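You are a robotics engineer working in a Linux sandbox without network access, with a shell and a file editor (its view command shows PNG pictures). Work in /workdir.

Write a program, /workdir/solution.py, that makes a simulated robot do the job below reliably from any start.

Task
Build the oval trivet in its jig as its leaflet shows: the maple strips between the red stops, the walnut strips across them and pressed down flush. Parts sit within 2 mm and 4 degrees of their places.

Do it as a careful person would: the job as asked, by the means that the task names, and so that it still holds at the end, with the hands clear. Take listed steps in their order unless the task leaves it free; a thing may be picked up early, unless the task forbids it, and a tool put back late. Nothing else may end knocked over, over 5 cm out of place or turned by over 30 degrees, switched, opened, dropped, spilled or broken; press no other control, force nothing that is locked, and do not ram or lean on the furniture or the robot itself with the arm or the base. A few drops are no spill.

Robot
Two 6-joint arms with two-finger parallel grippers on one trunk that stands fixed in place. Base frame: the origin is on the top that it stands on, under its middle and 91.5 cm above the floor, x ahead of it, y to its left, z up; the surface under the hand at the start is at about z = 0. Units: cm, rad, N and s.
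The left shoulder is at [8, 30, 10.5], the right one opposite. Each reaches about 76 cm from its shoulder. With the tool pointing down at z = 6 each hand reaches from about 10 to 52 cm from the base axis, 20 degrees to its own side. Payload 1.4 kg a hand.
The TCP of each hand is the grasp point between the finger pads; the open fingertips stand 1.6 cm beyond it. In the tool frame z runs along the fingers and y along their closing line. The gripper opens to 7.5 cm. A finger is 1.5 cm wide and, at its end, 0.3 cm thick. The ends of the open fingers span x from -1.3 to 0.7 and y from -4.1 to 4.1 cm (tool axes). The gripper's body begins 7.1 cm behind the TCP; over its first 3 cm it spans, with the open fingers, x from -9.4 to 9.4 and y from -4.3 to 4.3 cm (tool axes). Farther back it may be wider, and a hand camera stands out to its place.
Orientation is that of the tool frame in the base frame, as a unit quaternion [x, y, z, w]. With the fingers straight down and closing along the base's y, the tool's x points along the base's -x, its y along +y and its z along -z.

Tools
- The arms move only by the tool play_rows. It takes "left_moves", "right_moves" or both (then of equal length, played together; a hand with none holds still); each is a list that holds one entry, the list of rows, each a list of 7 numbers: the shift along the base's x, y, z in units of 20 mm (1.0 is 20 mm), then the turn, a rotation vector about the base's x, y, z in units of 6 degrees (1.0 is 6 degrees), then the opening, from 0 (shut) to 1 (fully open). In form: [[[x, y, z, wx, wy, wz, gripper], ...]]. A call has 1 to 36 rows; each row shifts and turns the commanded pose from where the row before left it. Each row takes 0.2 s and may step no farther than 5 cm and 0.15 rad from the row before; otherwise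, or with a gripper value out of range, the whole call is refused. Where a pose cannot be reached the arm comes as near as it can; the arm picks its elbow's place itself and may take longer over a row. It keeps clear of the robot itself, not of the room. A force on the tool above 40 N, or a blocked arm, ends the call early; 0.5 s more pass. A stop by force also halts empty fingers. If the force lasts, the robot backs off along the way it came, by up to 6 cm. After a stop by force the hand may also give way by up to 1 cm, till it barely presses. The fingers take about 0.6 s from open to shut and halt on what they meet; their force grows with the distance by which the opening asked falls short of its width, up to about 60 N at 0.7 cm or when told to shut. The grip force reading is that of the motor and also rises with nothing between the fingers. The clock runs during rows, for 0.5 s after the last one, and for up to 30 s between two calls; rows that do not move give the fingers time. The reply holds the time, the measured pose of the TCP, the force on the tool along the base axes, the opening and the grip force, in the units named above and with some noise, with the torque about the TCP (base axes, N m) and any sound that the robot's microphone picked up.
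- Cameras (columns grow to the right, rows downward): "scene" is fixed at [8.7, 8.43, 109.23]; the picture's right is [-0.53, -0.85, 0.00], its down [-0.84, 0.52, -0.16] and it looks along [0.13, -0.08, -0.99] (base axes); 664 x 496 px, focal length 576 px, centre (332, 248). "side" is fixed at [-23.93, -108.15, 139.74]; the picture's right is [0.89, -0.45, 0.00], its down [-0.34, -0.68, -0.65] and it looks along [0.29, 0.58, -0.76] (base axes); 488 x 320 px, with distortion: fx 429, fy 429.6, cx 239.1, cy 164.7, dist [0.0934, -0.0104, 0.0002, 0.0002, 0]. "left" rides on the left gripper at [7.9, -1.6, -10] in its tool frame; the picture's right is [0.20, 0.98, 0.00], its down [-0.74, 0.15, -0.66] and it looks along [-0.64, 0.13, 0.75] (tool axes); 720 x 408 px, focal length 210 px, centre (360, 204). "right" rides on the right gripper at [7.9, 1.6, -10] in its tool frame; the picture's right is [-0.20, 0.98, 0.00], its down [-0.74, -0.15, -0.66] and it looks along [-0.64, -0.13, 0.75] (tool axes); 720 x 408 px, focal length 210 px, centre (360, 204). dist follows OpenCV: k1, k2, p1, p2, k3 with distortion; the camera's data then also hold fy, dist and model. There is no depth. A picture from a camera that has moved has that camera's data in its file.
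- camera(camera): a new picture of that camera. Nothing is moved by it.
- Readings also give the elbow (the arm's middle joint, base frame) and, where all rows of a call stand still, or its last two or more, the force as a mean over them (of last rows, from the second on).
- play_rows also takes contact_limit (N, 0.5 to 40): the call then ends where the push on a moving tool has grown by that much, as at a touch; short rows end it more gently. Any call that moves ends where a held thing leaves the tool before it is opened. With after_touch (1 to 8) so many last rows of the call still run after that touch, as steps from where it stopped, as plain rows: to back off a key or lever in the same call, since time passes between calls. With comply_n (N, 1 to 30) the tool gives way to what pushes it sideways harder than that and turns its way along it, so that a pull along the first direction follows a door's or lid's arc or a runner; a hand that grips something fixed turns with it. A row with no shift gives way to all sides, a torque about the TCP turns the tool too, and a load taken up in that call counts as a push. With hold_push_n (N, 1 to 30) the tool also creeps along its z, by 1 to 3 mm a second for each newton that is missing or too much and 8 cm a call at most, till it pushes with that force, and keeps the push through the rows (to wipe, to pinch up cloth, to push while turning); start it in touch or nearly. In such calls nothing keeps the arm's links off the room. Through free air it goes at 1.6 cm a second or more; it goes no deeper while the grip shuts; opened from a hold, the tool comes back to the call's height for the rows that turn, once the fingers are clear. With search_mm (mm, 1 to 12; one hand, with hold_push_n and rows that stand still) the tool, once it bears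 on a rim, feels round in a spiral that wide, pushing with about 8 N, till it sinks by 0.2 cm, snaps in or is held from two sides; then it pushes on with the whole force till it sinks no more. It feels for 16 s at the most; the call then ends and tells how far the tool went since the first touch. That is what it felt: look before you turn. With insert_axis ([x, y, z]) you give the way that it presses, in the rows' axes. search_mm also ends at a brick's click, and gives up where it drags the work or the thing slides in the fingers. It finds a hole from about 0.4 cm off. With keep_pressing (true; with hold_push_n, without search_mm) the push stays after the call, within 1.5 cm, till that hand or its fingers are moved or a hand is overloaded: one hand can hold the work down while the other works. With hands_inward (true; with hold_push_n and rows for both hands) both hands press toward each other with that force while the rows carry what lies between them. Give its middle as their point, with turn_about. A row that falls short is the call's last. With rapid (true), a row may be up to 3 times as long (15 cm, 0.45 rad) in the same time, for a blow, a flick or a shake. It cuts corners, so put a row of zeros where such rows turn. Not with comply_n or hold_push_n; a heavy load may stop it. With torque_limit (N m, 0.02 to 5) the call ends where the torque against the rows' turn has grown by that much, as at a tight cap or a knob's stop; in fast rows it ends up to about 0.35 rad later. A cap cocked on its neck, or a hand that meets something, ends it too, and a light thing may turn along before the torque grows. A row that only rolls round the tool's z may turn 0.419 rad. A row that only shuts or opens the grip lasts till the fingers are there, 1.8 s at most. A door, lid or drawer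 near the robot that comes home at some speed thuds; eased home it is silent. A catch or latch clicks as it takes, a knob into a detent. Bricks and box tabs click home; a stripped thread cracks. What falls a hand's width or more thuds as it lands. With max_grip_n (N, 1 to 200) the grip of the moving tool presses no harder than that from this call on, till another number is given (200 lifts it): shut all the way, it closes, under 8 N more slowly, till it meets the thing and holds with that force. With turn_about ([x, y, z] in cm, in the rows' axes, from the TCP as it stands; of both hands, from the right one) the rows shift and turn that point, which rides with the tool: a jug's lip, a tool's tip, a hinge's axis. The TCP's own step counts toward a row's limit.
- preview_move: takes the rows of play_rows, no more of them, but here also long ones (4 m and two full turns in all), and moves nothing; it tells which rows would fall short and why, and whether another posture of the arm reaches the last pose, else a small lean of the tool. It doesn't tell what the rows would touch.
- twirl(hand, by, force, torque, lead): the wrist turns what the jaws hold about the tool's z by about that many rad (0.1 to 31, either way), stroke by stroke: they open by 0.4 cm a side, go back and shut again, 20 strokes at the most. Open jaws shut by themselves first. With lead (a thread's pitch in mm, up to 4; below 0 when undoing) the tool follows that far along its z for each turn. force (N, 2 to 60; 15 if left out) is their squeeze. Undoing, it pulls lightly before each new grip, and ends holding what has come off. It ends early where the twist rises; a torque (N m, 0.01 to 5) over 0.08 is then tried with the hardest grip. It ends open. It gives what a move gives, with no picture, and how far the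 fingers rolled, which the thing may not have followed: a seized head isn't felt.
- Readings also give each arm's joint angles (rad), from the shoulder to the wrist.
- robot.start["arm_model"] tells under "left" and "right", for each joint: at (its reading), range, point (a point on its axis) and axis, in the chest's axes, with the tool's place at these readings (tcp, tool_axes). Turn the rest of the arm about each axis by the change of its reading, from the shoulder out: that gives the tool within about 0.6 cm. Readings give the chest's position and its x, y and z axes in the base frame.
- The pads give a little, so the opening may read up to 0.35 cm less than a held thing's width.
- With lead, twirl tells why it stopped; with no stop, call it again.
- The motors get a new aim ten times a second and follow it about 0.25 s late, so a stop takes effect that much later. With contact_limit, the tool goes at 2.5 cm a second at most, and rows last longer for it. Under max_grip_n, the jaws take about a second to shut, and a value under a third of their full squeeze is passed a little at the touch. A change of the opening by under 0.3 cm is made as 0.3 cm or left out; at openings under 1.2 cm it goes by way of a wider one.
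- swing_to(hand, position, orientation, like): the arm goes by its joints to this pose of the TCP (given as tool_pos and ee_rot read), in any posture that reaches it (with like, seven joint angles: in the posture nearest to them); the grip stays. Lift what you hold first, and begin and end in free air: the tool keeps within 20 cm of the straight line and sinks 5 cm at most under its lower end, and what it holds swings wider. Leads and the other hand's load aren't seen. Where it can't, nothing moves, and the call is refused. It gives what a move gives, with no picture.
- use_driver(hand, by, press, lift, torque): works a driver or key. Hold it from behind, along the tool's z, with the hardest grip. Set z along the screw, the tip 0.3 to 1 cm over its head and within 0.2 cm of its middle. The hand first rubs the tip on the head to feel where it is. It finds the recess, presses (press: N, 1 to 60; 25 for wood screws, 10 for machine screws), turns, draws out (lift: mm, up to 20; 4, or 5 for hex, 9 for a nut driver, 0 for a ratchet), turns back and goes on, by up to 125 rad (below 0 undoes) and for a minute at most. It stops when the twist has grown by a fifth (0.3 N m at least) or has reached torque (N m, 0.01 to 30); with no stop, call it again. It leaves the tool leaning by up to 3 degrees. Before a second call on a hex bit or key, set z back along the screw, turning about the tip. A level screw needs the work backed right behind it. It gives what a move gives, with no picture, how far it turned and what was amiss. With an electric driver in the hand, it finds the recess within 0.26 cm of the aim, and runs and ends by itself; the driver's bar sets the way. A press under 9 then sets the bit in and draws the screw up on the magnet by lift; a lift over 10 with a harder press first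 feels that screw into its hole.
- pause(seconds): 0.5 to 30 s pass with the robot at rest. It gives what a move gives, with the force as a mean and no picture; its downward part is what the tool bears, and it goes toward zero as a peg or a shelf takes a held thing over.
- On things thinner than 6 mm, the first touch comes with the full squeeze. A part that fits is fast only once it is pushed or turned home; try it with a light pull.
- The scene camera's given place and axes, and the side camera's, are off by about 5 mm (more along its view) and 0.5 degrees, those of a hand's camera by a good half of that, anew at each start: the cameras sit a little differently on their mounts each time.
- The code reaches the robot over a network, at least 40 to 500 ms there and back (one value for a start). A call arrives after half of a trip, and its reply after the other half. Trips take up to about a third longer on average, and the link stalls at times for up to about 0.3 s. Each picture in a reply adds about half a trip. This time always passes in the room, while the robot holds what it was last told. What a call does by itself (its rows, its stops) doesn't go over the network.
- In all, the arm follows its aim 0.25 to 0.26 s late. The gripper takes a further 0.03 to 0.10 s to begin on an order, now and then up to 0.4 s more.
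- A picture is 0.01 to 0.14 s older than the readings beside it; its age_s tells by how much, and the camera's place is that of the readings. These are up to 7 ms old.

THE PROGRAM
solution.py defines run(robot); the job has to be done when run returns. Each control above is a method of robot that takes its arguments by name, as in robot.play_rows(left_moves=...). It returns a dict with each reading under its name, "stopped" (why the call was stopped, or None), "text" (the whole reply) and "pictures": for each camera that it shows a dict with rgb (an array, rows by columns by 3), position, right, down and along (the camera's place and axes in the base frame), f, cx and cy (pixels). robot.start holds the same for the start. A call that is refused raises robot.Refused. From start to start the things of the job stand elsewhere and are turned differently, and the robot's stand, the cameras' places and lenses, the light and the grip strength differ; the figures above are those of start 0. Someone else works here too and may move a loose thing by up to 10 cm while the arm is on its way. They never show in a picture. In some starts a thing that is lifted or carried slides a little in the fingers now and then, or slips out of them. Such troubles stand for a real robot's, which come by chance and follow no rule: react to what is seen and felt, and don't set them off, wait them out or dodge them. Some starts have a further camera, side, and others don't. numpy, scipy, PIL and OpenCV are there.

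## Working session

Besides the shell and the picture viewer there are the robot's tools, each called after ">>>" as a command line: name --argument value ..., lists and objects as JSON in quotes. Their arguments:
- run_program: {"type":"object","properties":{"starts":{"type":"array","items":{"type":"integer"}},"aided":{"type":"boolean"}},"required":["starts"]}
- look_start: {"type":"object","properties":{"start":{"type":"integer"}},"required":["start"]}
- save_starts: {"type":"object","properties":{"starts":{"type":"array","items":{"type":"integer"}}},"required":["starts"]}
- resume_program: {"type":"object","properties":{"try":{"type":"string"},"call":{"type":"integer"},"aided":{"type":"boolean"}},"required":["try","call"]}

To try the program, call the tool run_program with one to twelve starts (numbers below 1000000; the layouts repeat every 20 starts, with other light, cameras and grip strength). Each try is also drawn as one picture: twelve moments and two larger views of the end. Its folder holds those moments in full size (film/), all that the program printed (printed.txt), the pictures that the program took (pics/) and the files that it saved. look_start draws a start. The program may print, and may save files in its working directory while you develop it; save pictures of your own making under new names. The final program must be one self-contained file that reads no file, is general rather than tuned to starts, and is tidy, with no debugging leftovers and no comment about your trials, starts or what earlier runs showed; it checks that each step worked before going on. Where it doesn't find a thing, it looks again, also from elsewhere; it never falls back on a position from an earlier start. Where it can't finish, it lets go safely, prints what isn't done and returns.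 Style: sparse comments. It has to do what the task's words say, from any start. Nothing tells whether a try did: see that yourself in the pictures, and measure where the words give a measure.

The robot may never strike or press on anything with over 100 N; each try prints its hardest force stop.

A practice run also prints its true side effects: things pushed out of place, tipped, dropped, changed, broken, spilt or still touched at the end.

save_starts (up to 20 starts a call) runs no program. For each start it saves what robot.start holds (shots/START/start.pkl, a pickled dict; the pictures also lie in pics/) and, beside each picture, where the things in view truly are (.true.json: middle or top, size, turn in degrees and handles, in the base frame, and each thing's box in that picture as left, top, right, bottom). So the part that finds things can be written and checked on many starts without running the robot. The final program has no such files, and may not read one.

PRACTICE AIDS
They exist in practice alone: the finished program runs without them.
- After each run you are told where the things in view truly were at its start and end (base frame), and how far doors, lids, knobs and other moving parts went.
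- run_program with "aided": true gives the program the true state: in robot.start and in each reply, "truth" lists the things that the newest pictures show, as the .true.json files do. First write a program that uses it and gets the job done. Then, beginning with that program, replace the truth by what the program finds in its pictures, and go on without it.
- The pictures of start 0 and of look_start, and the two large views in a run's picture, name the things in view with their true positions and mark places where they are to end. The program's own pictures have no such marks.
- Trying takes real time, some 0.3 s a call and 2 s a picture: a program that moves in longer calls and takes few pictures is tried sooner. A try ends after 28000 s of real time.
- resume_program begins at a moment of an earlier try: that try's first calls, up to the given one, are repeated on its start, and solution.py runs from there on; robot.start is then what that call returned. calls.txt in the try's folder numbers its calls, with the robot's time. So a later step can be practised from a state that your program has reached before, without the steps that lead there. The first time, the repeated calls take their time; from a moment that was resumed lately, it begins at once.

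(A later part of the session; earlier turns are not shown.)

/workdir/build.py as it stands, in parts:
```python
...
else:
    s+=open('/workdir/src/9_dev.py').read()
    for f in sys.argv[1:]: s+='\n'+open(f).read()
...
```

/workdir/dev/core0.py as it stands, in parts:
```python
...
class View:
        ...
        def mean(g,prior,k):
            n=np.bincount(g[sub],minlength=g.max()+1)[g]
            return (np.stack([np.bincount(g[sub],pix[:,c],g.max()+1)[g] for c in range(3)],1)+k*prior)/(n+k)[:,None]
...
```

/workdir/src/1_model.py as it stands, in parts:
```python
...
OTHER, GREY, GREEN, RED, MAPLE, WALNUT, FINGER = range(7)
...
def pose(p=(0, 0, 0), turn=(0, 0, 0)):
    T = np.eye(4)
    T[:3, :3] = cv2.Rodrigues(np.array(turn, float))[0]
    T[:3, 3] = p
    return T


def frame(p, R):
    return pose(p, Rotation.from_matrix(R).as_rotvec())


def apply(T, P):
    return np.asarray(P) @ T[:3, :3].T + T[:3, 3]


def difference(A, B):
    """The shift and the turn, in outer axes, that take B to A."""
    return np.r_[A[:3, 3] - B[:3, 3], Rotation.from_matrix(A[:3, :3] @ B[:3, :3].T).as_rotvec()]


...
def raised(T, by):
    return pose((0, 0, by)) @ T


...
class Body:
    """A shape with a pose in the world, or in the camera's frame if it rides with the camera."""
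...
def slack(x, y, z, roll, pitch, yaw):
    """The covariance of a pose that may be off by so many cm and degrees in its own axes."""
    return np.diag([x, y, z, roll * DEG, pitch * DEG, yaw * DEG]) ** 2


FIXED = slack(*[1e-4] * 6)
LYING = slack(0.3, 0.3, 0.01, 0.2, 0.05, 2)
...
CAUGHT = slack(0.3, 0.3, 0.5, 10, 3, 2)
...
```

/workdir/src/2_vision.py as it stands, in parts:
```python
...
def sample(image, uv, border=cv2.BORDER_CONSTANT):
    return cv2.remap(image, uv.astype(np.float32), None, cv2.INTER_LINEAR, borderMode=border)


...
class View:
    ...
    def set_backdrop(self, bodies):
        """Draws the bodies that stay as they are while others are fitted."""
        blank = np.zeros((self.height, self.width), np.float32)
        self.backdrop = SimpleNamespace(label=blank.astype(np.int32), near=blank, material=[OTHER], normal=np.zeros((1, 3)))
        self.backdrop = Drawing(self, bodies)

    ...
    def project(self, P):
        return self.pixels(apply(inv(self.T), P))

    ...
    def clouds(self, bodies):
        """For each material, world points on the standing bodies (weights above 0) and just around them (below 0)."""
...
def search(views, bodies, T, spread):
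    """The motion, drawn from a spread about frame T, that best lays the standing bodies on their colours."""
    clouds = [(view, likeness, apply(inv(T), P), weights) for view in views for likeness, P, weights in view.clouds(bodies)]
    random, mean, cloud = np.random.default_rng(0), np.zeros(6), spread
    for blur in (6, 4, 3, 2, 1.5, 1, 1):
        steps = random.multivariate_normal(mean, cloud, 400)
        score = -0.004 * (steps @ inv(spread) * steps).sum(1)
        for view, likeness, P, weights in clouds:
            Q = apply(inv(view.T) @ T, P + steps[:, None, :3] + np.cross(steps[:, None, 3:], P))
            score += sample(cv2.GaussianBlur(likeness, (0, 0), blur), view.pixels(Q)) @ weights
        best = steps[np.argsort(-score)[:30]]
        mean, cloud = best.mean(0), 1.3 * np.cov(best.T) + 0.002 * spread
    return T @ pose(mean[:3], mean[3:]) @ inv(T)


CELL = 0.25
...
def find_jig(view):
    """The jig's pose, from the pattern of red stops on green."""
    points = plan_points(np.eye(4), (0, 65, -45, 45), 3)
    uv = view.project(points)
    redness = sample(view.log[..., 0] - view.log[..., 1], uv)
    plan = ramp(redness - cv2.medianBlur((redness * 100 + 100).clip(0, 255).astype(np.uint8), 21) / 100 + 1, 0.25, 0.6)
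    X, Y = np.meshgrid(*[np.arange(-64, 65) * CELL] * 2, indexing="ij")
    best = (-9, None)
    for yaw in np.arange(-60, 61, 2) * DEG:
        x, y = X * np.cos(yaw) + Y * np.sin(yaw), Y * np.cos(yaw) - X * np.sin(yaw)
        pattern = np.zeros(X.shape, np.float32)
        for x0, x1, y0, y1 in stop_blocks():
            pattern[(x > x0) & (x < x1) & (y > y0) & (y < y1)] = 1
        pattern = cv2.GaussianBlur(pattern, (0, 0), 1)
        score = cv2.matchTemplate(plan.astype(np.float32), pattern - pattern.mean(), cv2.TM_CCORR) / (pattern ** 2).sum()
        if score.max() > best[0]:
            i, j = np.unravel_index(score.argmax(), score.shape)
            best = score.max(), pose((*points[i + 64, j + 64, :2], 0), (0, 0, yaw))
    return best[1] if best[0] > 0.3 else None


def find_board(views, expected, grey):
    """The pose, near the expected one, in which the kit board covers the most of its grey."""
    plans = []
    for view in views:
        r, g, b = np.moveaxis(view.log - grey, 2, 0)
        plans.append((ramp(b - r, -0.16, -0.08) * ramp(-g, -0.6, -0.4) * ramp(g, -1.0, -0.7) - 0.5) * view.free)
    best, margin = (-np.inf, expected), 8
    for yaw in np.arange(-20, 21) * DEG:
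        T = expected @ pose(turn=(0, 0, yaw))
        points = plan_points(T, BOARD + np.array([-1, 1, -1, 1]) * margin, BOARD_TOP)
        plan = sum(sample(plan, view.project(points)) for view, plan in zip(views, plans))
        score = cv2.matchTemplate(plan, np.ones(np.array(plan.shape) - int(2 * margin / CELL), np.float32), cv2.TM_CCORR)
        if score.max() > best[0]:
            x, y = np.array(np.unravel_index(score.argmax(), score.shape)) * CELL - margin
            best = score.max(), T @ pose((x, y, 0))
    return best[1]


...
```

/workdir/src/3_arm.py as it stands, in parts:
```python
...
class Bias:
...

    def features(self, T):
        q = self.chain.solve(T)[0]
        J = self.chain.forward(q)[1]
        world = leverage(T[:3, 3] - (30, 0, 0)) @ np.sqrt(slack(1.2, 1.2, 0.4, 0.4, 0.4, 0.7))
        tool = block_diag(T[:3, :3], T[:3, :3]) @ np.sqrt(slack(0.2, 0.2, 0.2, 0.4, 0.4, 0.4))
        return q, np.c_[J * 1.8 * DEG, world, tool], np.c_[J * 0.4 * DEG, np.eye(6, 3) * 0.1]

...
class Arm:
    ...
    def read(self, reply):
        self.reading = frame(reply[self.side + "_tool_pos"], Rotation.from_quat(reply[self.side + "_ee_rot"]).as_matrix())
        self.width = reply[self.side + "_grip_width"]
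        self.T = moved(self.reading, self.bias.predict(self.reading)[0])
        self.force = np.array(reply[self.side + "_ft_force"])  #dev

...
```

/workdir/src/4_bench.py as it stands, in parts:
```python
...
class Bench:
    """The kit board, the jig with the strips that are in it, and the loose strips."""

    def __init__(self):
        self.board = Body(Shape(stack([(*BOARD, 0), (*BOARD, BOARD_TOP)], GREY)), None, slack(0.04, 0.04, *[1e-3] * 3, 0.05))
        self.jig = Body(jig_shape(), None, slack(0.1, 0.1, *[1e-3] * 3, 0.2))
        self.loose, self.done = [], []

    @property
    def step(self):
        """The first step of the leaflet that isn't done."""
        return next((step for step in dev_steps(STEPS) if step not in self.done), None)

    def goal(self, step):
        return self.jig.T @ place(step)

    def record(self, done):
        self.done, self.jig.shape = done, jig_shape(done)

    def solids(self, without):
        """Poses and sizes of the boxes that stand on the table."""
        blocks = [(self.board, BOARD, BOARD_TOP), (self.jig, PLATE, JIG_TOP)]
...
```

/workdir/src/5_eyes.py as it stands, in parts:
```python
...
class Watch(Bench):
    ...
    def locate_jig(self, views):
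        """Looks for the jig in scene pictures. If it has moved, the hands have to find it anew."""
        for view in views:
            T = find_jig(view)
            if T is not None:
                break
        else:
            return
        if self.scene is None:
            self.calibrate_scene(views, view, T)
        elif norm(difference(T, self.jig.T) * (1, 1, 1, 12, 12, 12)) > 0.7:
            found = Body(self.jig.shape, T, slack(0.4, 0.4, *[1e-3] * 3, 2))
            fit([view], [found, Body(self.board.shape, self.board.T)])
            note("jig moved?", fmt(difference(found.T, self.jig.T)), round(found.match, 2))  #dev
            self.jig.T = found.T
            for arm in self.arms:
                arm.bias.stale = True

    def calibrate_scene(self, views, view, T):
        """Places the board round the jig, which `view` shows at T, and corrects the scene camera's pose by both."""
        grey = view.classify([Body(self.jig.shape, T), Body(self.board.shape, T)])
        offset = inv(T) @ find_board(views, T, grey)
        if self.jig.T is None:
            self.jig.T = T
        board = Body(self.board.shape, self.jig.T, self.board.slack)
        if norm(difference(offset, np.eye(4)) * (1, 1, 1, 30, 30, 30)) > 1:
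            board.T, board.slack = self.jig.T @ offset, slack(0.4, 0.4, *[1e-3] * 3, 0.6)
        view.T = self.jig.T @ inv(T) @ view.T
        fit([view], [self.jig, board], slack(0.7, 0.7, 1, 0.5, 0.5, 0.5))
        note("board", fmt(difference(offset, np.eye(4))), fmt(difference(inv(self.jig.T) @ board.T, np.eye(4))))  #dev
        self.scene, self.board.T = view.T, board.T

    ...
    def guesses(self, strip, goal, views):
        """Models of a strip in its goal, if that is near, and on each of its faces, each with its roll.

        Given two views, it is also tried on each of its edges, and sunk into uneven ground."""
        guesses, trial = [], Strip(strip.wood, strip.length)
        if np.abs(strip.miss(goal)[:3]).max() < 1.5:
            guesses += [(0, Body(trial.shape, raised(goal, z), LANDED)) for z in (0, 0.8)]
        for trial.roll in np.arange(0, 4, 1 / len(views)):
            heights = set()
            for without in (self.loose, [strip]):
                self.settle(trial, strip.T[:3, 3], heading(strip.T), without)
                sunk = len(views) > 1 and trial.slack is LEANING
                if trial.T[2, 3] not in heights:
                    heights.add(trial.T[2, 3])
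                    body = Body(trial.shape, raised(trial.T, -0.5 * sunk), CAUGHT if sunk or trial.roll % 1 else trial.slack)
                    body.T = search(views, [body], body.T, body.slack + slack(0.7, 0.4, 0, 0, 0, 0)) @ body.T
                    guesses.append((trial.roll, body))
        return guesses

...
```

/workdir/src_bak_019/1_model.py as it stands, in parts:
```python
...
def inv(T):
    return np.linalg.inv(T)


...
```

```bash
cd /workdir && python3 - <<'EOF'
from dev.sub import sub
sub('src/3_arm.py','''    @property
    def lag(self):
        """How far the tool is held back from its command, beyond what it trails in free air."""
        return difference(self.sent, self.reading) - self.lead

''','')
open('src/9_dev.py','a').write('Arm.lag = property(lambda self: difference(self.sent, self.reading) - self.lead)\n')
sub('src/3_arm.py','''        self.reading = frame(reply[self.side + "_tool_pos"], Rotation.from_quat(reply[self.side + "_ee_rot"]).as_matrix())
''','''        self.reading = pose(reply[self.side + "_tool_pos"], Rotation.from_quat(reply[self.side + "_ee_rot"]).as_rotvec())
''')
sub('src/3_arm.py','''        self.reading = pose(reply[self.side + "_tool_pos"], Rotation.from_quat(reply[self.side + "_ee_rot"]).as_rotvec())
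''','''        turn = Rotation.from_quat(reply[self.side + "_ee_rot"]).as_rotvec()
        self.reading = pose(reply[self.side + "_tool_pos"], turn)
''')
sub('src/3_arm.py','''    def features(self, T):
''','''    def features(self, T):
        """The joint angles, and how the constant and the posture-dependent errors move the tool."""
''')
sub('src/2_vision.py','''        self.backdrop = SimpleNamespace(label=blank.astype(np.int32), near=blank, material=[OTHER], normal=np.zeros((1, 3)))
''','''        self.backdrop = SimpleNamespace(label=np.int32(blank), near=blank, material=[OTHER], normal=np.zeros((1, 3)))
''')
sub('src/2_vision.py','''    clouds = [(view, likeness, apply(inv(T), P), weights) for view in views for likeness, P, weights in view.clouds(bodies)]
''','''    clouds = [(view, likeness, apply(inv(T), P), weights)
              for view in views for likeness, P, weights in view.clouds(bodies)]
''')
sub('src/2_vision.py','cv2.matchTemplate(plan.astype(np.float32), pattern - pattern.mean(), cv2.TM_CCORR)','cv2.matchTemplate(np.float32(plan), pattern - pattern.mean(), cv2.TM_CCORR)')
sub('src/2_vision.py','''        plan = sum(sample(plan, view.project(points)) for view, plan in zip(views, plans))
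        score = cv2.matchTemplate(plan, np.ones(np.array(plan.shape) - int(2 * margin / CELL), np.float32), cv2.TM_CCORR)
''','''        plan = sum(sample(greyness, view.project(points)) for view, greyness in zip(views, maps))
        board = np.ones(np.array(plan.shape) - int(2 * margin / CELL), np.float32)
        score = cv2.matchTemplate(plan, board, cv2.TM_CCORR)
''')
sub('src/2_vision.py','''    plans = []
    for view in views:
        r, g, b = np.moveaxis(view.log - grey, 2, 0)
        plans.append(''','''    maps = []
    for view in views:
        r, g, b = np.moveaxis(view.log - grey, 2, 0)
        maps.append(''')
sub('src/1_model.py','''FIXED = slack(''','''def sliding(shift, yaw):
    return slack(shift, shift, 1e-3, 1e-3, 1e-3, yaw)


FIXED = slack(''')
sub('src/4_bench.py','slack(0.04, 0.04, *[1e-3] * 3, 0.05)','sliding(0.04, 0.05)')
sub('src/4_bench.py','slack(0.1, 0.1, *[1e-3] * 3, 0.2)','sliding(0.1, 0.2)')
sub('src/5_eyes.py','slack(0.4, 0.4, *[1e-3] * 3, 2)','sliding(0.4, 2)')
sub('src/5_eyes.py','slack(0.4, 0.4, *[1e-3] * 3, 0.6)','sliding(0.4, 0.6)')
sub('src/5_eyes.py','''                    body = Body(trial.shape, raised(trial.T, -0.5 * sunk), CAUGHT if sunk or trial.roll % 1 else trial.slack)
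                    body.T = search(views, [body], body.T, body.slack + slack(0.7, 0.4, 0, 0, 0, 0)) @ body.T
''','''                    room = CAUGHT if sunk or trial.roll % 1 else trial.slack
                    body = Body(trial.shape, raised(trial.T, -0.5 * sunk), room)
                    body.T = search(views, [body], body.T, room + slack(0.7, 0.4, 0, 0, 0, 0)) @ body.T
''')
EOF
python3 build.py final; awk '{ if (length($0)>120) print length($0)": "NR": "$0 }' solution.py | cut -c1-150; python3 build.py; python3 dev/replay.py runs/026_start211 60 | tail -3 | cut -c1-200; rm -rf src_bak_030; cp -r src src_bak_030; python3 build.py final
```

```text
1574 lines
1676 lines
 60   pitches [0.07 0.06 0.   0.58 0.63]
 60   take error 0 [0.09 0.11 0.11 | 0.3 0.2 0.2] 0.72
end of replay 61 play_rows play_rows
1574 lines
```

>>> run_program --starts '[600,601,602,603,604,605,606,607,608,609]'

```text
start 600: the program ran to its end; ended at 623 s after 316 calls; force stops 0; side effects: none; picture: runs/030_start600/film.png
truly, at the start (base frame, cm): short notched maple strip middle [23.8, 21.0, 2.1], turned 0.0 degrees; medium notched maple strip middle [31.7, 31.7, 2.1], turned 168.0 degrees; long notched maple strip middle [31.0, 12.2, 2.1], turned 0.0 degrees; medium notched maple strip middle [32.0, 16.6, 2.1], turned 0.0 degrees; short notched maple strip middle [36.0, 25.4, 2.1], turned 0.0 degrees; short notched walnut strip middle [23.5, -31.0, 2.1], turned 0.0 degrees; medium notched walnut strip middle [29.0, -22.2, 2.1], turned 0.0 degrees; long notched walnut strip middle [31.0, -39.8, 2.1], turned 0.0 degrees; long notched walnut strip middle [32.5, -26.6, 2.1], turned 0.0 degrees; medium notched walnut strip middle [34.0, -35.4, 2.1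], turned 0.0 degrees; short notched walnut strip middle [38.0, -31.0, 2.1], turned 0.0 degrees; trivet leaflet middle [58.1, -25.0, 13.3], turned -90.0 degrees; featherboard leaflet middle [58.1, 19.0, 13.3], turned -90.0 degrees; grey kit board middle [31.0, -5.0, 0.6], turned -90.0 degrees; trivet jig middle [27.5, -5.0, 2.2], turned -90.0 degrees; ear defenders middle [53.0, -56.6, 4.1], turned -90.0 degrees
truly, at the end (base frame, cm): short notched maple strip middle [34.3, -5.0, 3.5], turned -90.0 degrees; medium notched maple strip middle [24.1, -5.0, 3.5], turned 90.0 degrees; long notched maple strip middle [27.5, -5.0, 3.5], turned -90.0 degrees; medium notched maple strip middle [30.9, -5.0, 3.5], turned -90.0 degrees; short notched maple strip middle [20.7, -5.0, 3.5], turned -90.0 degrees; short notched walnut strip middle [27.5, 3.5, 3.5], turned 0.0 degrees; medium notched walnut strip middle [27.5, 0.1, 3.5], turned 0.0 degrees; long notched walnut strip middle [27.5, -6.7, 3.5], turned 0.0 degrees; long notched walnut strip middle [27.5, -3.3, 3.5], turned 0.0 degrees; medium notched walnut strip middle [27.5, -10.1, 3.5], turned 0.0 degrees; short notched walnut strip middle [27.5, -13.5, 3.5], turned 1.0 degrees; trivet jig middle [27.5, -5.0, 2.2], turned -90.0 degrees; trivet leaflet middle [58.1, -25.0, 13.3], turned -90.0 degrees; grey kit board middle [31.0, -5.0, 0.6], turned -90.0 degrees; featherboard leaflet middle [58.1, 19.0, 13.3], turned -90.0 degrees; ear defenders middle [53.0, -56.6, 4.1], turned -90.0 degrees
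Looking again: the strip has moved

start 601: the program ran to its end; ended at 738 s after 319 calls; force stops 0; side effects: none; picture: runs/030_start601/film.png
truly, at the start (base frame, cm): short notched maple strip middle [23.8, 21.0, 2.1], turned 0.0 degrees; medium notched maple strip middle [31.0, 29.8, 2.1], turned 0.0 degrees; long notched maple strip middle [31.0, 12.2, 2.1], turned 0.0 degrees; medium notched maple strip middle [32.0, 16.6, 2.1], turned 0.0 degrees; short notched maple strip middle [36.0, 25.4, 2.1], turned 0.0 degrees; short notched walnut strip middle [23.5, -31.0, 2.1], turned 0.0 degrees; medium notched walnut strip middle [29.0, -22.2, 2.1], turned 0.0 degrees; long notched walnut strip middle [31.1, -45.0, 0.6], turned 178.0 degrees; long notched walnut strip middle [32.5, -26.6, 2.1], turned 0.0 degrees; medium notched walnut strip middle [34.0, -35.4, 2.1], turned 0.0 degrees; short notched walnut strip middle [38.0, -31.0, 2.1], turned 0.0 degrees; trivet leaflet middle [58.1, -25.0, 13.3], turned -90.0 degrees; featherboard leaflet middle [58.1, 19.0, 13.3], turned -90.0 degrees; grey kit board middle [31.0, -5.0, 0.6], turned -90.0 degrees; trivet jig middle [27.5, -5.0, 2.2], turned -90.0 degrees; ear defenders middle [53.0, -56.6, 4.1], turned -90.0 degrees
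truly, at the end (base frame, cm): short notched maple strip middle [34.3, -5.0, 3.5], turned -90.0 degrees; medium notched maple strip middle [24.1, -5.0, 3.5], turned -90.0 degrees; long notched maple strip middle [27.5, -5.0, 3.5], turned -90.0 degrees; medium notched maple strip middle [30.9, -5.0, 3.5], turned -90.0 degrees; short notched maple strip middle [20.7, -5.0, 3.5], turned -90.0 degrees; short notched walnut strip middle [27.5, 3.5, 3.5], turned 0.0 degrees; medium notched walnut strip middle [27.5, 0.1, 3.5], turned 0.0 degrees; long notched walnut strip middle [27.5, -6.7, 3.5], turned -180.0 degrees; long notched walnut strip middle [27.5, -3.3, 3.5], turned 0.0 degrees; medium notched walnut strip middle [27.5, -10.1, 3.5], turned 0.0 degrees; short notched walnut strip middle [27.6, -13.5, 3.5], turned 1.0 degrees; trivet jig middle [27.5, -5.0, 2.2], turned -90.0 degrees; grey kit board middle [31.0, -5.0, 0.6], turned -90.0 degrees; trivet leaflet middle [58.1, -25.0, 13.3], turned -90.0 degrees; featherboard leaflet middle [58.1, 19.0, 13.3], turned -90.0 degrees; ear defenders middle [53.0, -56.6, 4.1], turned -90.0 degrees

start 602: the program ran to its end; ended at 551 s after 274 calls; force stops 0; side effects: none; picture: runs/030_start602/film.png
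truly, at the start (base frame, cm): short notched maple strip middle [28.8, 16.0, 2.1], turned 0.0 degrees; medium notched maple strip middle [36.0, 24.8, 2.1], turned 0.0 degrees; long notched maple strip middle [36.0, 7.2, 2.1], turned 0.0 degrees; medium notched maple strip middle [37.0, 11.6, 2.1], turned 0.0 degrees; short notched maple strip middle [41.0, 20.4, 2.1], turned 0.0 degrees; short notched walnut strip middle [28.5, -36.0, 2.1], turned 0.0 degrees; medium notched walnut strip middle [34.0, -27.2, 2.1], turned 0.0 degrees; long notched walnut strip middle [36.0, -44.8, 2.1], turned 0.0 degrees; long notched walnut strip middle [37.5, -31.6, 2.1], turned 0.0 degrees; medium notched walnut strip middle [39.0, -40.4, 2.1], turned 0.0 degrees; short notched walnut strip middle [43.0, -36.0, 2.1], turned 0.0 degrees; trivet leaflet middle [63.3, -30.9, 13.3], turned -92.0 degrees; grey kit board middle [36.0, -10.0, 0.6], turned -90.0 degrees; trivet jig middle [32.5, -10.0, 2.2], turned -90.0 degrees; featherboard leaflet middle [63.1, 14.0, 13.3], turned -90.0 degrees; ear defenders middle [58.0, -61.6, 4.1], turned -90.0 degrees
truly, at the end (base frame, cm): short notched maple strip middle [39.3, -10.0, 3.5], turned -90.0 degrees; medium notched maple strip middle [29.1, -10.0, 3.5], turned -90.0 degrees; long notched maple strip middle [32.5, -10.0, 3.5], turned -90.0 degrees; medium notched maple strip middle [35.9, -10.0, 3.5], turned -90.0 degrees; short notched maple strip middle [25.7, -10.0, 3.5], turned -90.0 degrees; short notched walnut strip middle [32.5, -1.5, 3.5], turned 0.0 degrees; medium notched walnut strip middle [32.5, -4.9, 3.5], turned 0.0 degrees; long notched walnut strip middle [32.5, -11.7, 3.5], turned 0.0 degrees; long notched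 walnut strip middle [32.5, -8.3, 3.5], turned 0.0 degrees; medium notched walnut strip middle [32.5, -15.1, 3.5], turned 0.0 degrees; short notched walnut strip middle [32.5, -18.5, 3.5], turned 0.0 degrees; trivet jig middle [32.5, -10.0, 2.2], turned -90.0 degrees; grey kit board middle [36.0, -10.0, 0.6], turned -90.0 degrees; trivet leaflet middle [63.3, -30.9, 13.3], turned -92.0 degrees; featherboard leaflet middle [63.1, 14.0, 13.3], turned -90.0 degrees; ear defenders middle [58.0, -61.6, 4.1], turned -90.0 degrees

start 603: the program ran to its end; ended at 670 s after 296 calls; force stops 0; side effects: none; picture: runs/030_start603/film.png
truly, at the start (base frame, cm): short notched maple strip middle [23.8, 21.0, 2.1], turned 0.0 degrees; medium notched maple strip middle [31.0, 29.8, 2.1], turned 0.0 degrees; long notched maple strip middle [31.0, 12.2, 2.1], turned 0.0 degrees; medium notched maple strip middle [32.0, 16.6, 2.1], turned 0.0 degrees; short notched maple strip middle [36.0, 25.4, 2.1], turned 0.0 degrees; short notched walnut strip middle [23.5, -31.0, 2.1], turned 0.0 degrees; medium notched walnut strip middle [29.0, -22.2, 2.1], turned 0.0 degrees; long notched walnut strip middle [31.0, -39.8, 2.1], turned 0.0 degrees; long notched walnut strip middle [32.5, -26.6, 2.1], turned 0.0 degrees; medium notched walnut strip middle [32.0, -34.0, 2.1], turned -179.0 degrees; short notched walnut strip middle [38.0, -31.0, 2.1], turned 0.0 degrees; trivet leaflet middle [58.2, -25.3, 13.3], turned -91.0 degrees; featherboard leaflet middle [58.1, 19.0, 13.3], turned -90.0 degrees; grey kit board middle [31.0, -5.0, 0.6], turned -90.0 degrees; trivet jig middle [27.5, -5.0, 2.2], turned -90.0 degrees; ear defenders middle [53.0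, -56.6, 4.1], turned -90.0 degrees
truly, at the end (base frame, cm): short notched maple strip middle [34.3, -5.0, 3.5], turned -90.0 degrees; medium notched maple strip middle [24.1, -5.0, 3.5], turned -90.0 degrees; long notched maple strip middle [27.5, -5.0, 3.5], turned -90.0 degrees; medium notched maple strip middle [30.9, -5.0, 3.5], turned -90.0 degrees; short notched maple strip middle [20.7, -5.0, 3.5], turned -90.0 degrees; short notched walnut strip middle [27.5, 3.5, 3.5], turned 0.0 degrees; medium notched walnut strip middle [27.5, 0.1, 3.5], turned 0.0 degrees; long notched walnut strip middle [27.5, -6.7, 3.5], turned 0.0 degrees; long notched walnut strip middle [27.5, -3.3, 3.5], turned 0.0 degrees; medium notched walnut strip middle [27.5, -10.1, 3.5], turned -180.0 degrees; short notched walnut strip middle [27.5, -13.5, 3.5], turned 0.0 degrees; trivet leaflet middle [58.2, -25.3, 13.3], turned -91.0 degrees; trivet jig middle [27.5, -5.0, 2.2], turned -90.0 degrees; grey kit board middle [31.0, -5.0, 0.6], turned -90.0 degrees; featherboard leaflet middle [58.1, 19.0, 13.3], turned -90.0 degrees; ear defenders middle [53.0, -56.6, 4.1], turned -90.0 degrees

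start 604: the program ran to its end; ended at 606 s after 280 calls; force stops 0; side effects: none; picture: runs/030_start604/film.png
truly, at the start (base frame, cm): short notched maple strip middle [23.8, 16.0, 2.1], turned 0.0 degrees; medium notched maple strip middle [31.0, 24.8, 2.1], turned 0.0 degrees; long notched maple strip middle [31.0, 7.2, 2.1], turned 0.0 degrees; medium notched maple strip middle [32.0, 11.6, 2.1], turned 0.0 degrees; short notched maple strip middle [36.0, 20.4, 2.1], turned 0.0 degrees; short notched walnut strip middle [23.5, -36.0, 2.1], turned 0.0 degrees; medium notched walnut strip middle [29.0, -27.2, 2.1], turned 0.0 degrees; long notched walnut strip middle [31.0, -44.8, 2.1], turned 0.0 degrees; long notched walnut strip middle [32.5, -31.6, 2.1], turned 0.0 degrees; medium notched walnut strip middle [34.0, -40.4, 2.1], turned 0.0 degrees; short notched walnut strip middle [38.0, -36.0, 2.1], turned 0.0 degrees; trivet leaflet middle [58.1, -30.0, 13.3], turned -90.0 degrees; featherboard leaflet middle [58.1, 14.0, 13.3], turned -90.0 degrees; grey kit board middle [31.0, -10.0, 0.6], turned -90.0 degrees; trivet jig middle [27.5, -10.0, 2.2], turned -90.0 degrees; ear defenders middle [53.0, -61.6, 4.1], turned -90.0 degrees
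truly, at the end (base frame, cm): short notched maple strip middle [34.3, -10.0, 3.5], turned -90.0 degrees; medium notched maple strip middle [24.1, -10.0, 3.5], turned -90.0 degrees; long notched maple strip middle [27.5, -10.0, 3.5], turned -90.0 degrees; medium notched maple strip middle [30.9, -10.0, 3.5], turned -90.0 degrees; short notched maple strip middle [20.7, -10.0, 3.5], turned -90.0 degrees; short notched walnut strip middle [27.5, -1.5, 3.5], turned 0.0 degrees; medium notched walnut strip middle [27.5, -4.9, 3.5], turned 0.0 degrees; long notched walnut strip middle [27.5, -11.7, 3.5], turned 0.0 degrees; long notched walnut strip middle [27.5, -8.3, 3.5], turned 0.0 degrees; medium notched walnut strip middle [27.5, -15.1, 3.5], turned 0.0 degrees; short notched walnut strip middle [27.5, -18.5, 3.5], turned 0.0 degrees; trivet jig middle [27.5, -10.0, 2.2], turned -90.0 degrees; grey kit board middle [31.0, -10.0, 0.6], turned -90.0 degrees; trivet leaflet middle [58.1, -30.0, 13.3], turned -90.0 degrees; featherboard leaflet middle [58.1, 14.0, 13.3], turned -90.0 degrees; ear defenders middle [53.0, -61.6, 4.1], turned -90.0 degrees

start 605: the program ran to its end; ended at 732 s after 310 calls; force stops 0; side effects: none; picture: runs/030_start605/film.png
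truly, at the start (base frame, cm): short notched maple strip middle [28.8, 31.0, 2.1], turned 0.0 degrees; medium notched maple strip middle [33.0, 41.2, 2.1], turned 7.0 degrees; long notched maple strip middle [36.0, 22.2, 2.1], turned 0.0 degrees; medium notched maple strip middle [37.0, 26.6, 2.1], turned 0.0 degrees; short notched maple strip middle [41.0, 35.4, 2.1], turned 0.0 degrees; short notched walnut strip middle [28.5, -21.0, 2.1], turned 0.0 degrees; medium notched walnut strip middle [34.0, -12.2, 2.1], turned 0.0 degrees; long notched walnut strip middle [36.0, -29.8, 2.1], turned 0.0 degrees; long notched walnut strip middle [35.7, -16.0, 2.1], turned 176.0 degrees; medium notched walnut strip middle [39.0, -25.4, 2.1], turned 0.0 degrees; short notched walnut strip middle [43.0, -21.0, 2.1], turned 0.0 degrees; featherboard leaflet middle [63.1, 29.0, 13.3], turned -90.0 degrees; ear defenders middle [58.0, -46.6, 4.1], turned -90.0 degrees; trivet leaflet middle [63.1, -15.0, 13.3], turned -90.0 degrees; grey kit board middle [36.0, 5.0, 0.6], turned -90.0 degrees; trivet jig middle [32.5, 5.0, 2.2], turned -90.0 degrees
truly, at the end (base frame, cm): short notched maple strip middle [39.3, 5.0, 3.5], turned -90.0 degrees; medium notched maple strip middle [29.1, 5.0, 3.5], turned -90.0 degrees; long notched maple strip middle [32.5, 5.0, 3.5], turned -90.0 degrees; medium notched maple strip middle [35.9, 5.0, 3.5], turned -90.0 degrees; short notched maple strip middle [25.7, 5.0, 3.5], turned -90.0 degrees; short notched walnut strip middle [32.5, 13.5, 3.5], turned 0.0 degrees; medium notched walnut strip middle [32.5, 10.1, 3.5], turned 0.0 degrees; long notched walnut strip middle [32.5, 3.3, 3.5], turned 0.0 degrees; long notched walnut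 strip middle [32.5, 6.7, 3.5], turned -180.0 degrees; medium notched walnut strip middle [32.5, -0.1, 3.5], turned 0.0 degrees; short notched walnut strip middle [32.5, -3.5, 3.5], turned 0.0 degrees; trivet jig middle [32.5, 5.0, 2.2], turned -90.0 degrees; grey kit board middle [36.0, 5.0, 0.6], turned -90.0 degrees; steel bench weight middle [32.0, -59.1, 10.1], turned -90.0 degrees; dowel box lid middle [32.0, -59.1, 6.8], turned -96.0 degrees; dowel box middle [32.0, -59.1, 3.0], turned -96.0 degrees
Looking again: the strip has moved

start 606: the program ran to its end; ended at 655 s after 311 calls; force stops 0; side effects: none; picture: runs/030_start606/film.png
truly, at the start (base frame, cm): short notched maple strip middle [28.8, 26.0, 2.1], turned 0.0 degrees; medium notched maple strip middle [36.0, 34.8, 2.1], turned 0.0 degrees; long notched maple strip middle [36.0, 17.2, 2.1], turned 0.0 degrees; medium notched maple strip middle [37.0, 21.6, 2.1], turned 0.0 degrees; short notched maple strip middle [41.0, 30.4, 2.1], turned 0.0 degrees; short notched walnut strip middle [28.5, -26.0, 2.1], turned 0.0 degrees; medium notched walnut strip middle [34.0, -17.2, 2.1], turned 0.0 degrees; long notched walnut strip middle [34.8, -37.2, 2.1], turned -171.0 degrees; long notched walnut strip middle [37.5, -21.6, 2.1], turned 0.0 degrees; medium notched walnut strip middle [39.0, -30.4, 2.1], turned 0.0 degrees; short notched walnut strip middle [43.0, -26.0, 2.1], turned 0.0 degrees; featherboard leaflet middle [63.1, 24.0, 13.3], turned -90.0 degrees; trivet leaflet middle [63.1, -20.0, 13.3], turned -90.0 degrees; ear defenders middle [58.0, -51.6, 4.1], turned -90.0 degrees; grey kit board middle [36.0, 0.0, 0.6], turned -90.0 degrees; trivet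 jig middle [32.5, 0.0, 2.2], turned -90.0 degrees
truly, at the end (base frame, cm): short notched maple strip middle [39.3, 0.0, 3.5], turned -90.0 degrees; medium notched maple strip middle [29.1, 0.0, 3.5], turned -90.0 degrees; long notched maple strip middle [32.5, 0.0, 3.5], turned -90.0 degrees; medium notched maple strip middle [35.9, 0.0, 3.5], turned -90.0 degrees; short notched maple strip middle [25.7, 0.0, 3.5], turned -90.0 degrees; short notched walnut strip middle [32.5, 8.5, 3.5], turned 0.0 degrees; medium notched walnut strip middle [32.5, 5.1, 3.5], turned 0.0 degrees; long notched walnut strip middle [32.5, -1.7, 3.5], turned -180.0 degrees; long notched walnut strip middle [32.5, 1.7, 3.5], turned 0.0 degrees; medium notched walnut strip middle [32.5, -5.1, 3.5], turned 0.0 degrees; short notched walnut strip middle [32.5, -8.5, 3.5], turned 1.0 degrees; trivet jig middle [32.5, 0.0, 2.2], turned -90.0 degrees; grey kit board middle [36.0, 0.0, 0.6], turned -90.0 degrees; steel bench weight middle [32.0, -64.1, 10.1], turned -90.0 degrees; dowel box lid middle [32.0, -64.1, 6.8], turned -96.0 degrees; ear defenders middle [58.0, -51.6, 4.1], turned -90.0 degrees
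Looking again: stopped in row 16 (left hand): the held thing left the tool; the commanded pose is now the measured one

start 607: the program ran to its end; ended at 570 s after 288 calls; force stops 0; side effects: none; picture: runs/030_start607/film.png
truly, at the start (base frame, cm): short notched maple strip middle [23.8, 21.0, 2.1], turned 0.0 degrees; medium notched maple strip middle [32.3, 31.1, 2.1], turned 12.0 degrees; long notched maple strip middle [31.0, 12.2, 2.1], turned 0.0 degrees; medium notched maple strip middle [32.0, 16.6, 2.1], turned 0.0 degrees; short notched maple strip middle [36.0, 25.4, 2.1], turned 0.0 degrees; short notched walnut strip middle [23.5, -31.0, 2.1], turned 0.0 degrees; medium notched walnut strip middle [29.0, -22.2, 2.1], turned 0.0 degrees; long notched walnut strip middle [31.0, -39.8, 2.1], turned 0.0 degrees; long notched walnut strip middle [32.5, -26.6, 2.1], turned 0.0 degrees; medium notched walnut strip middle [34.0, -35.4, 2.1], turned 0.0 degrees; short notched walnut strip middle [38.0, -31.0, 2.1], turned 0.0 degrees; trivet leaflet middle [58.4, -25.4, 13.3], turned -90.0 degrees; featherboard leaflet middle [58.1, 19.0, 13.3], turned -90.0 degrees; grey kit board middle [31.0, -5.0, 0.6], turned -90.0 degrees; trivet jig middle [27.5, -5.0, 2.2], turned -90.0 degrees; ear defenders middle [53.0, -56.6, 4.1], turned -90.0 degrees
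truly, at the end (base frame, cm): short notched maple strip middle [34.3, -5.0, 3.5], turned -90.0 degrees; medium notched maple strip middle [24.1, -5.0, 3.5], turned -90.0 degrees; long notched maple strip middle [27.5, -5.0, 3.5], turned -90.0 degrees; medium notched maple strip middle [30.9, -5.0, 3.5], turned -90.0 degrees; short notched maple strip middle [20.7, -5.0, 3.5], turned -90.0 degrees; short notched walnut strip middle [27.5, 3.5, 3.5], turned 0.0 degrees; medium notched walnut strip middle [27.5, 0.1, 3.5], turned 0.0 degrees; long notched walnut strip middle [27.5, -6.7, 3.5], turned 0.0 degrees; long notched walnut strip middle [27.5, -3.3, 3.5], turned 0.0 degrees; medium notched walnut strip middle [27.5, -10.1, 3.5], turned 0.0 degrees; short notched walnut strip middle [27.5, -13.5, 3.5], turned -1.0 degrees; trivet jig middle [27.5, -5.0, 2.2], turned -90.0 degrees; grey kit board middle [31.0, -5.0, 0.6], turned -90.0 degrees; trivet leaflet middle [58.4, -25.4, 13.3], turned -90.0 degrees; featherboard leaflet middle [58.1, 19.0, 13.3], turned -90.0 degrees; ear defenders middle [53.0, -56.6, 4.1], turned -90.0 degrees

start 608: the program ran to its end; ended at 582 s after 298 calls; force stops 0; side effects: none; picture: runs/030_start608/film.png
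truly, at the start (base frame, cm): short notched maple strip middle [23.8, 21.0, 2.1], turned 0.0 degrees; medium notched maple strip middle [31.0, 29.8, 2.1], turned 0.0 degrees; long notched maple strip middle [31.0, 12.2, 2.1], turned 0.0 degrees; medium notched maple strip middle [32.0, 16.6, 2.1], turned 0.0 degrees; short notched maple strip middle [36.0, 25.4, 2.1], turned 0.0 degrees; short notched walnut strip middle [23.5, -31.0, 2.1], turned 0.0 degrees; medium notched walnut strip middle [29.0, -22.2, 2.1], turned 0.0 degrees; long notched walnut strip middle [29.6, -42.0, 2.1], turned -167.0 degrees; long notched walnut strip middle [32.5, -26.6, 2.1], turned 0.0 degrees; medium notched walnut strip middle [34.0, -35.4, 2.1], turned 0.0 degrees; short notched walnut strip middle [38.0, -31.0, 2.1], turned 0.0 degrees; trivet leaflet middle [58.1, -25.0, 13.3], turned -90.0 degrees; featherboard leaflet middle [58.1, 19.0, 13.3], turned -90.0 degrees; grey kit board middle [31.0, -5.0, 0.6], turned -90.0 degrees; trivet jig middle [27.5, -5.0, 2.2], turned -90.0 degrees; ear defenders middle [53.0, -56.6, 4.1], turned -90.0 degrees
truly, at the end (base frame, cm): short notched maple strip middle [34.3, -5.0, 3.5], turned -90.0 degrees; medium notched maple strip middle [24.1, -5.0, 3.5], turned -90.0 degrees; long notched maple strip middle [27.5, -5.0, 3.5], turned -90.0 degrees; medium notched maple strip middle [30.9, -5.0, 3.5], turned -90.0 degrees; short notched maple strip middle [20.7, -5.0, 3.5], turned -90.0 degrees; short notched walnut strip middle [27.5, 3.5, 3.5], turned 0.0 degrees; medium notched walnut strip middle [27.5, 0.1, 3.5], turned 0.0 degrees; long notched walnut strip middle [27.5, -6.7, 3.5], turned 180.0 degrees; long notched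 walnut strip middle [27.5, -3.3, 3.5], turned 0.0 degrees; medium notched walnut strip middle [27.5, -10.1, 3.5], turned 0.0 degrees; short notched walnut strip middle [27.5, -13.5, 3.5], turned 0.0 degrees; trivet jig middle [27.5, -5.0, 2.2], turned -90.0 degrees; grey kit board middle [31.0, -5.0, 0.6], turned -90.0 degrees; trivet leaflet middle [58.1, -25.0, 13.3], turned -90.0 degrees; featherboard leaflet middle [58.1, 19.0, 13.3], turned -90.0 degrees; ear defenders middle [53.0, -56.6, 4.1], turned -90.0 degrees
Looking again: the strip is not where it was seen

start 609: the program ran to its end; ended at 593 s after 290 calls; force stops 0; side effects: none; picture: runs/030_start609/film.png
truly, at the start (base frame, cm): short notched maple strip middle [23.8, 21.0, 2.1], turned 0.0 degrees; medium notched maple strip middle [31.0, 29.8, 2.1], turned 0.0 degrees; long notched maple strip middle [31.0, 12.2, 2.1], turned 0.0 degrees; medium notched maple strip middle [33.1, 16.7, 2.1], turned -9.0 degrees; short notched maple strip middle [36.0, 25.4, 2.1], turned 0.0 degrees; short notched walnut strip middle [23.5, -31.0, 2.1], turned 0.0 degrees; medium notched walnut strip middle [29.0, -22.2, 2.1], turned 0.0 degrees; long notched walnut strip middle [31.0, -39.8, 2.1], turned 0.0 degrees; long notched walnut strip middle [32.5, -26.6, 2.1], turned 0.0 degrees; medium notched walnut strip middle [34.0, -35.4, 2.1], turned 0.0 degrees; short notched walnut strip middle [38.0, -31.0, 2.1], turned 0.0 degrees; trivet leaflet middle [58.1, -26.8, 13.3], turned -89.0 degrees; featherboard leaflet middle [58.1, 19.0, 13.3], turned -90.0 degrees; grey kit board middle [31.0, -5.0, 0.6], turned -90.0 degrees; trivet jig middle [27.5, -5.0, 2.2], turned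 -90.0 degrees; ear defenders middle [53.0, -56.6, 4.1], turned -90.0 degrees
truly, at the end (base frame, cm): short notched maple strip middle [34.3, -5.0, 3.5], turned -90.0 degrees; medium notched maple strip middle [24.1, -5.0, 3.5], turned -90.0 degrees; long notched maple strip middle [27.5, -5.0, 3.5], turned -90.0 degrees; medium notched maple strip middle [30.9, -5.0, 3.5], turned -90.0 degrees; short notched maple strip middle [20.7, -5.0, 3.5], turned -90.0 degrees; short notched walnut strip middle [27.5, 3.5, 3.5], turned 0.0 degrees; medium notched walnut strip middle [27.5, 0.1, 3.5], turned 0.0 degrees; long notched walnut strip middle [27.5, -6.7, 3.5], turned 0.0 degrees; long notched walnut strip middle [27.5, -3.3, 3.5], turned 0.0 degrees; medium notched walnut strip middle [27.5, -10.1, 3.5], turned 0.0 degrees; short notched walnut strip middle [27.5, -13.5, 3.5], turned 0.0 degrees; trivet jig middle [27.5, -5.0, 2.2], turned -90.0 degrees; trivet leaflet middle [58.1, -26.8, 13.3], turned -89.0 degrees; grey kit board middle [31.0, -5.0, 0.6], turned -90.0 degrees; featherboard leaflet middle [58.1, 19.0, 13.3], turned -90.0 degrees; ear defenders middle [53.0, -56.6, 4.1], turned -90.0 degrees
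```

```bash
cd /workdir && wc -l solution.py && md5sum solution.py && ls runs | tail -15 && ls runs/030_start606
```

```text
1574 solution.py
a394eeba6f18e437ed79922a64da8bf0  solution.py
028_start213
028_start225
029_start214
029_start216
029_start217
030_start600
030_start601
030_start602
030_start603
030_start604
030_start605
030_start606
030_start607
030_start608
030_start609
calls.txt
film
film.png
pics
printed.txt
solution.py
```

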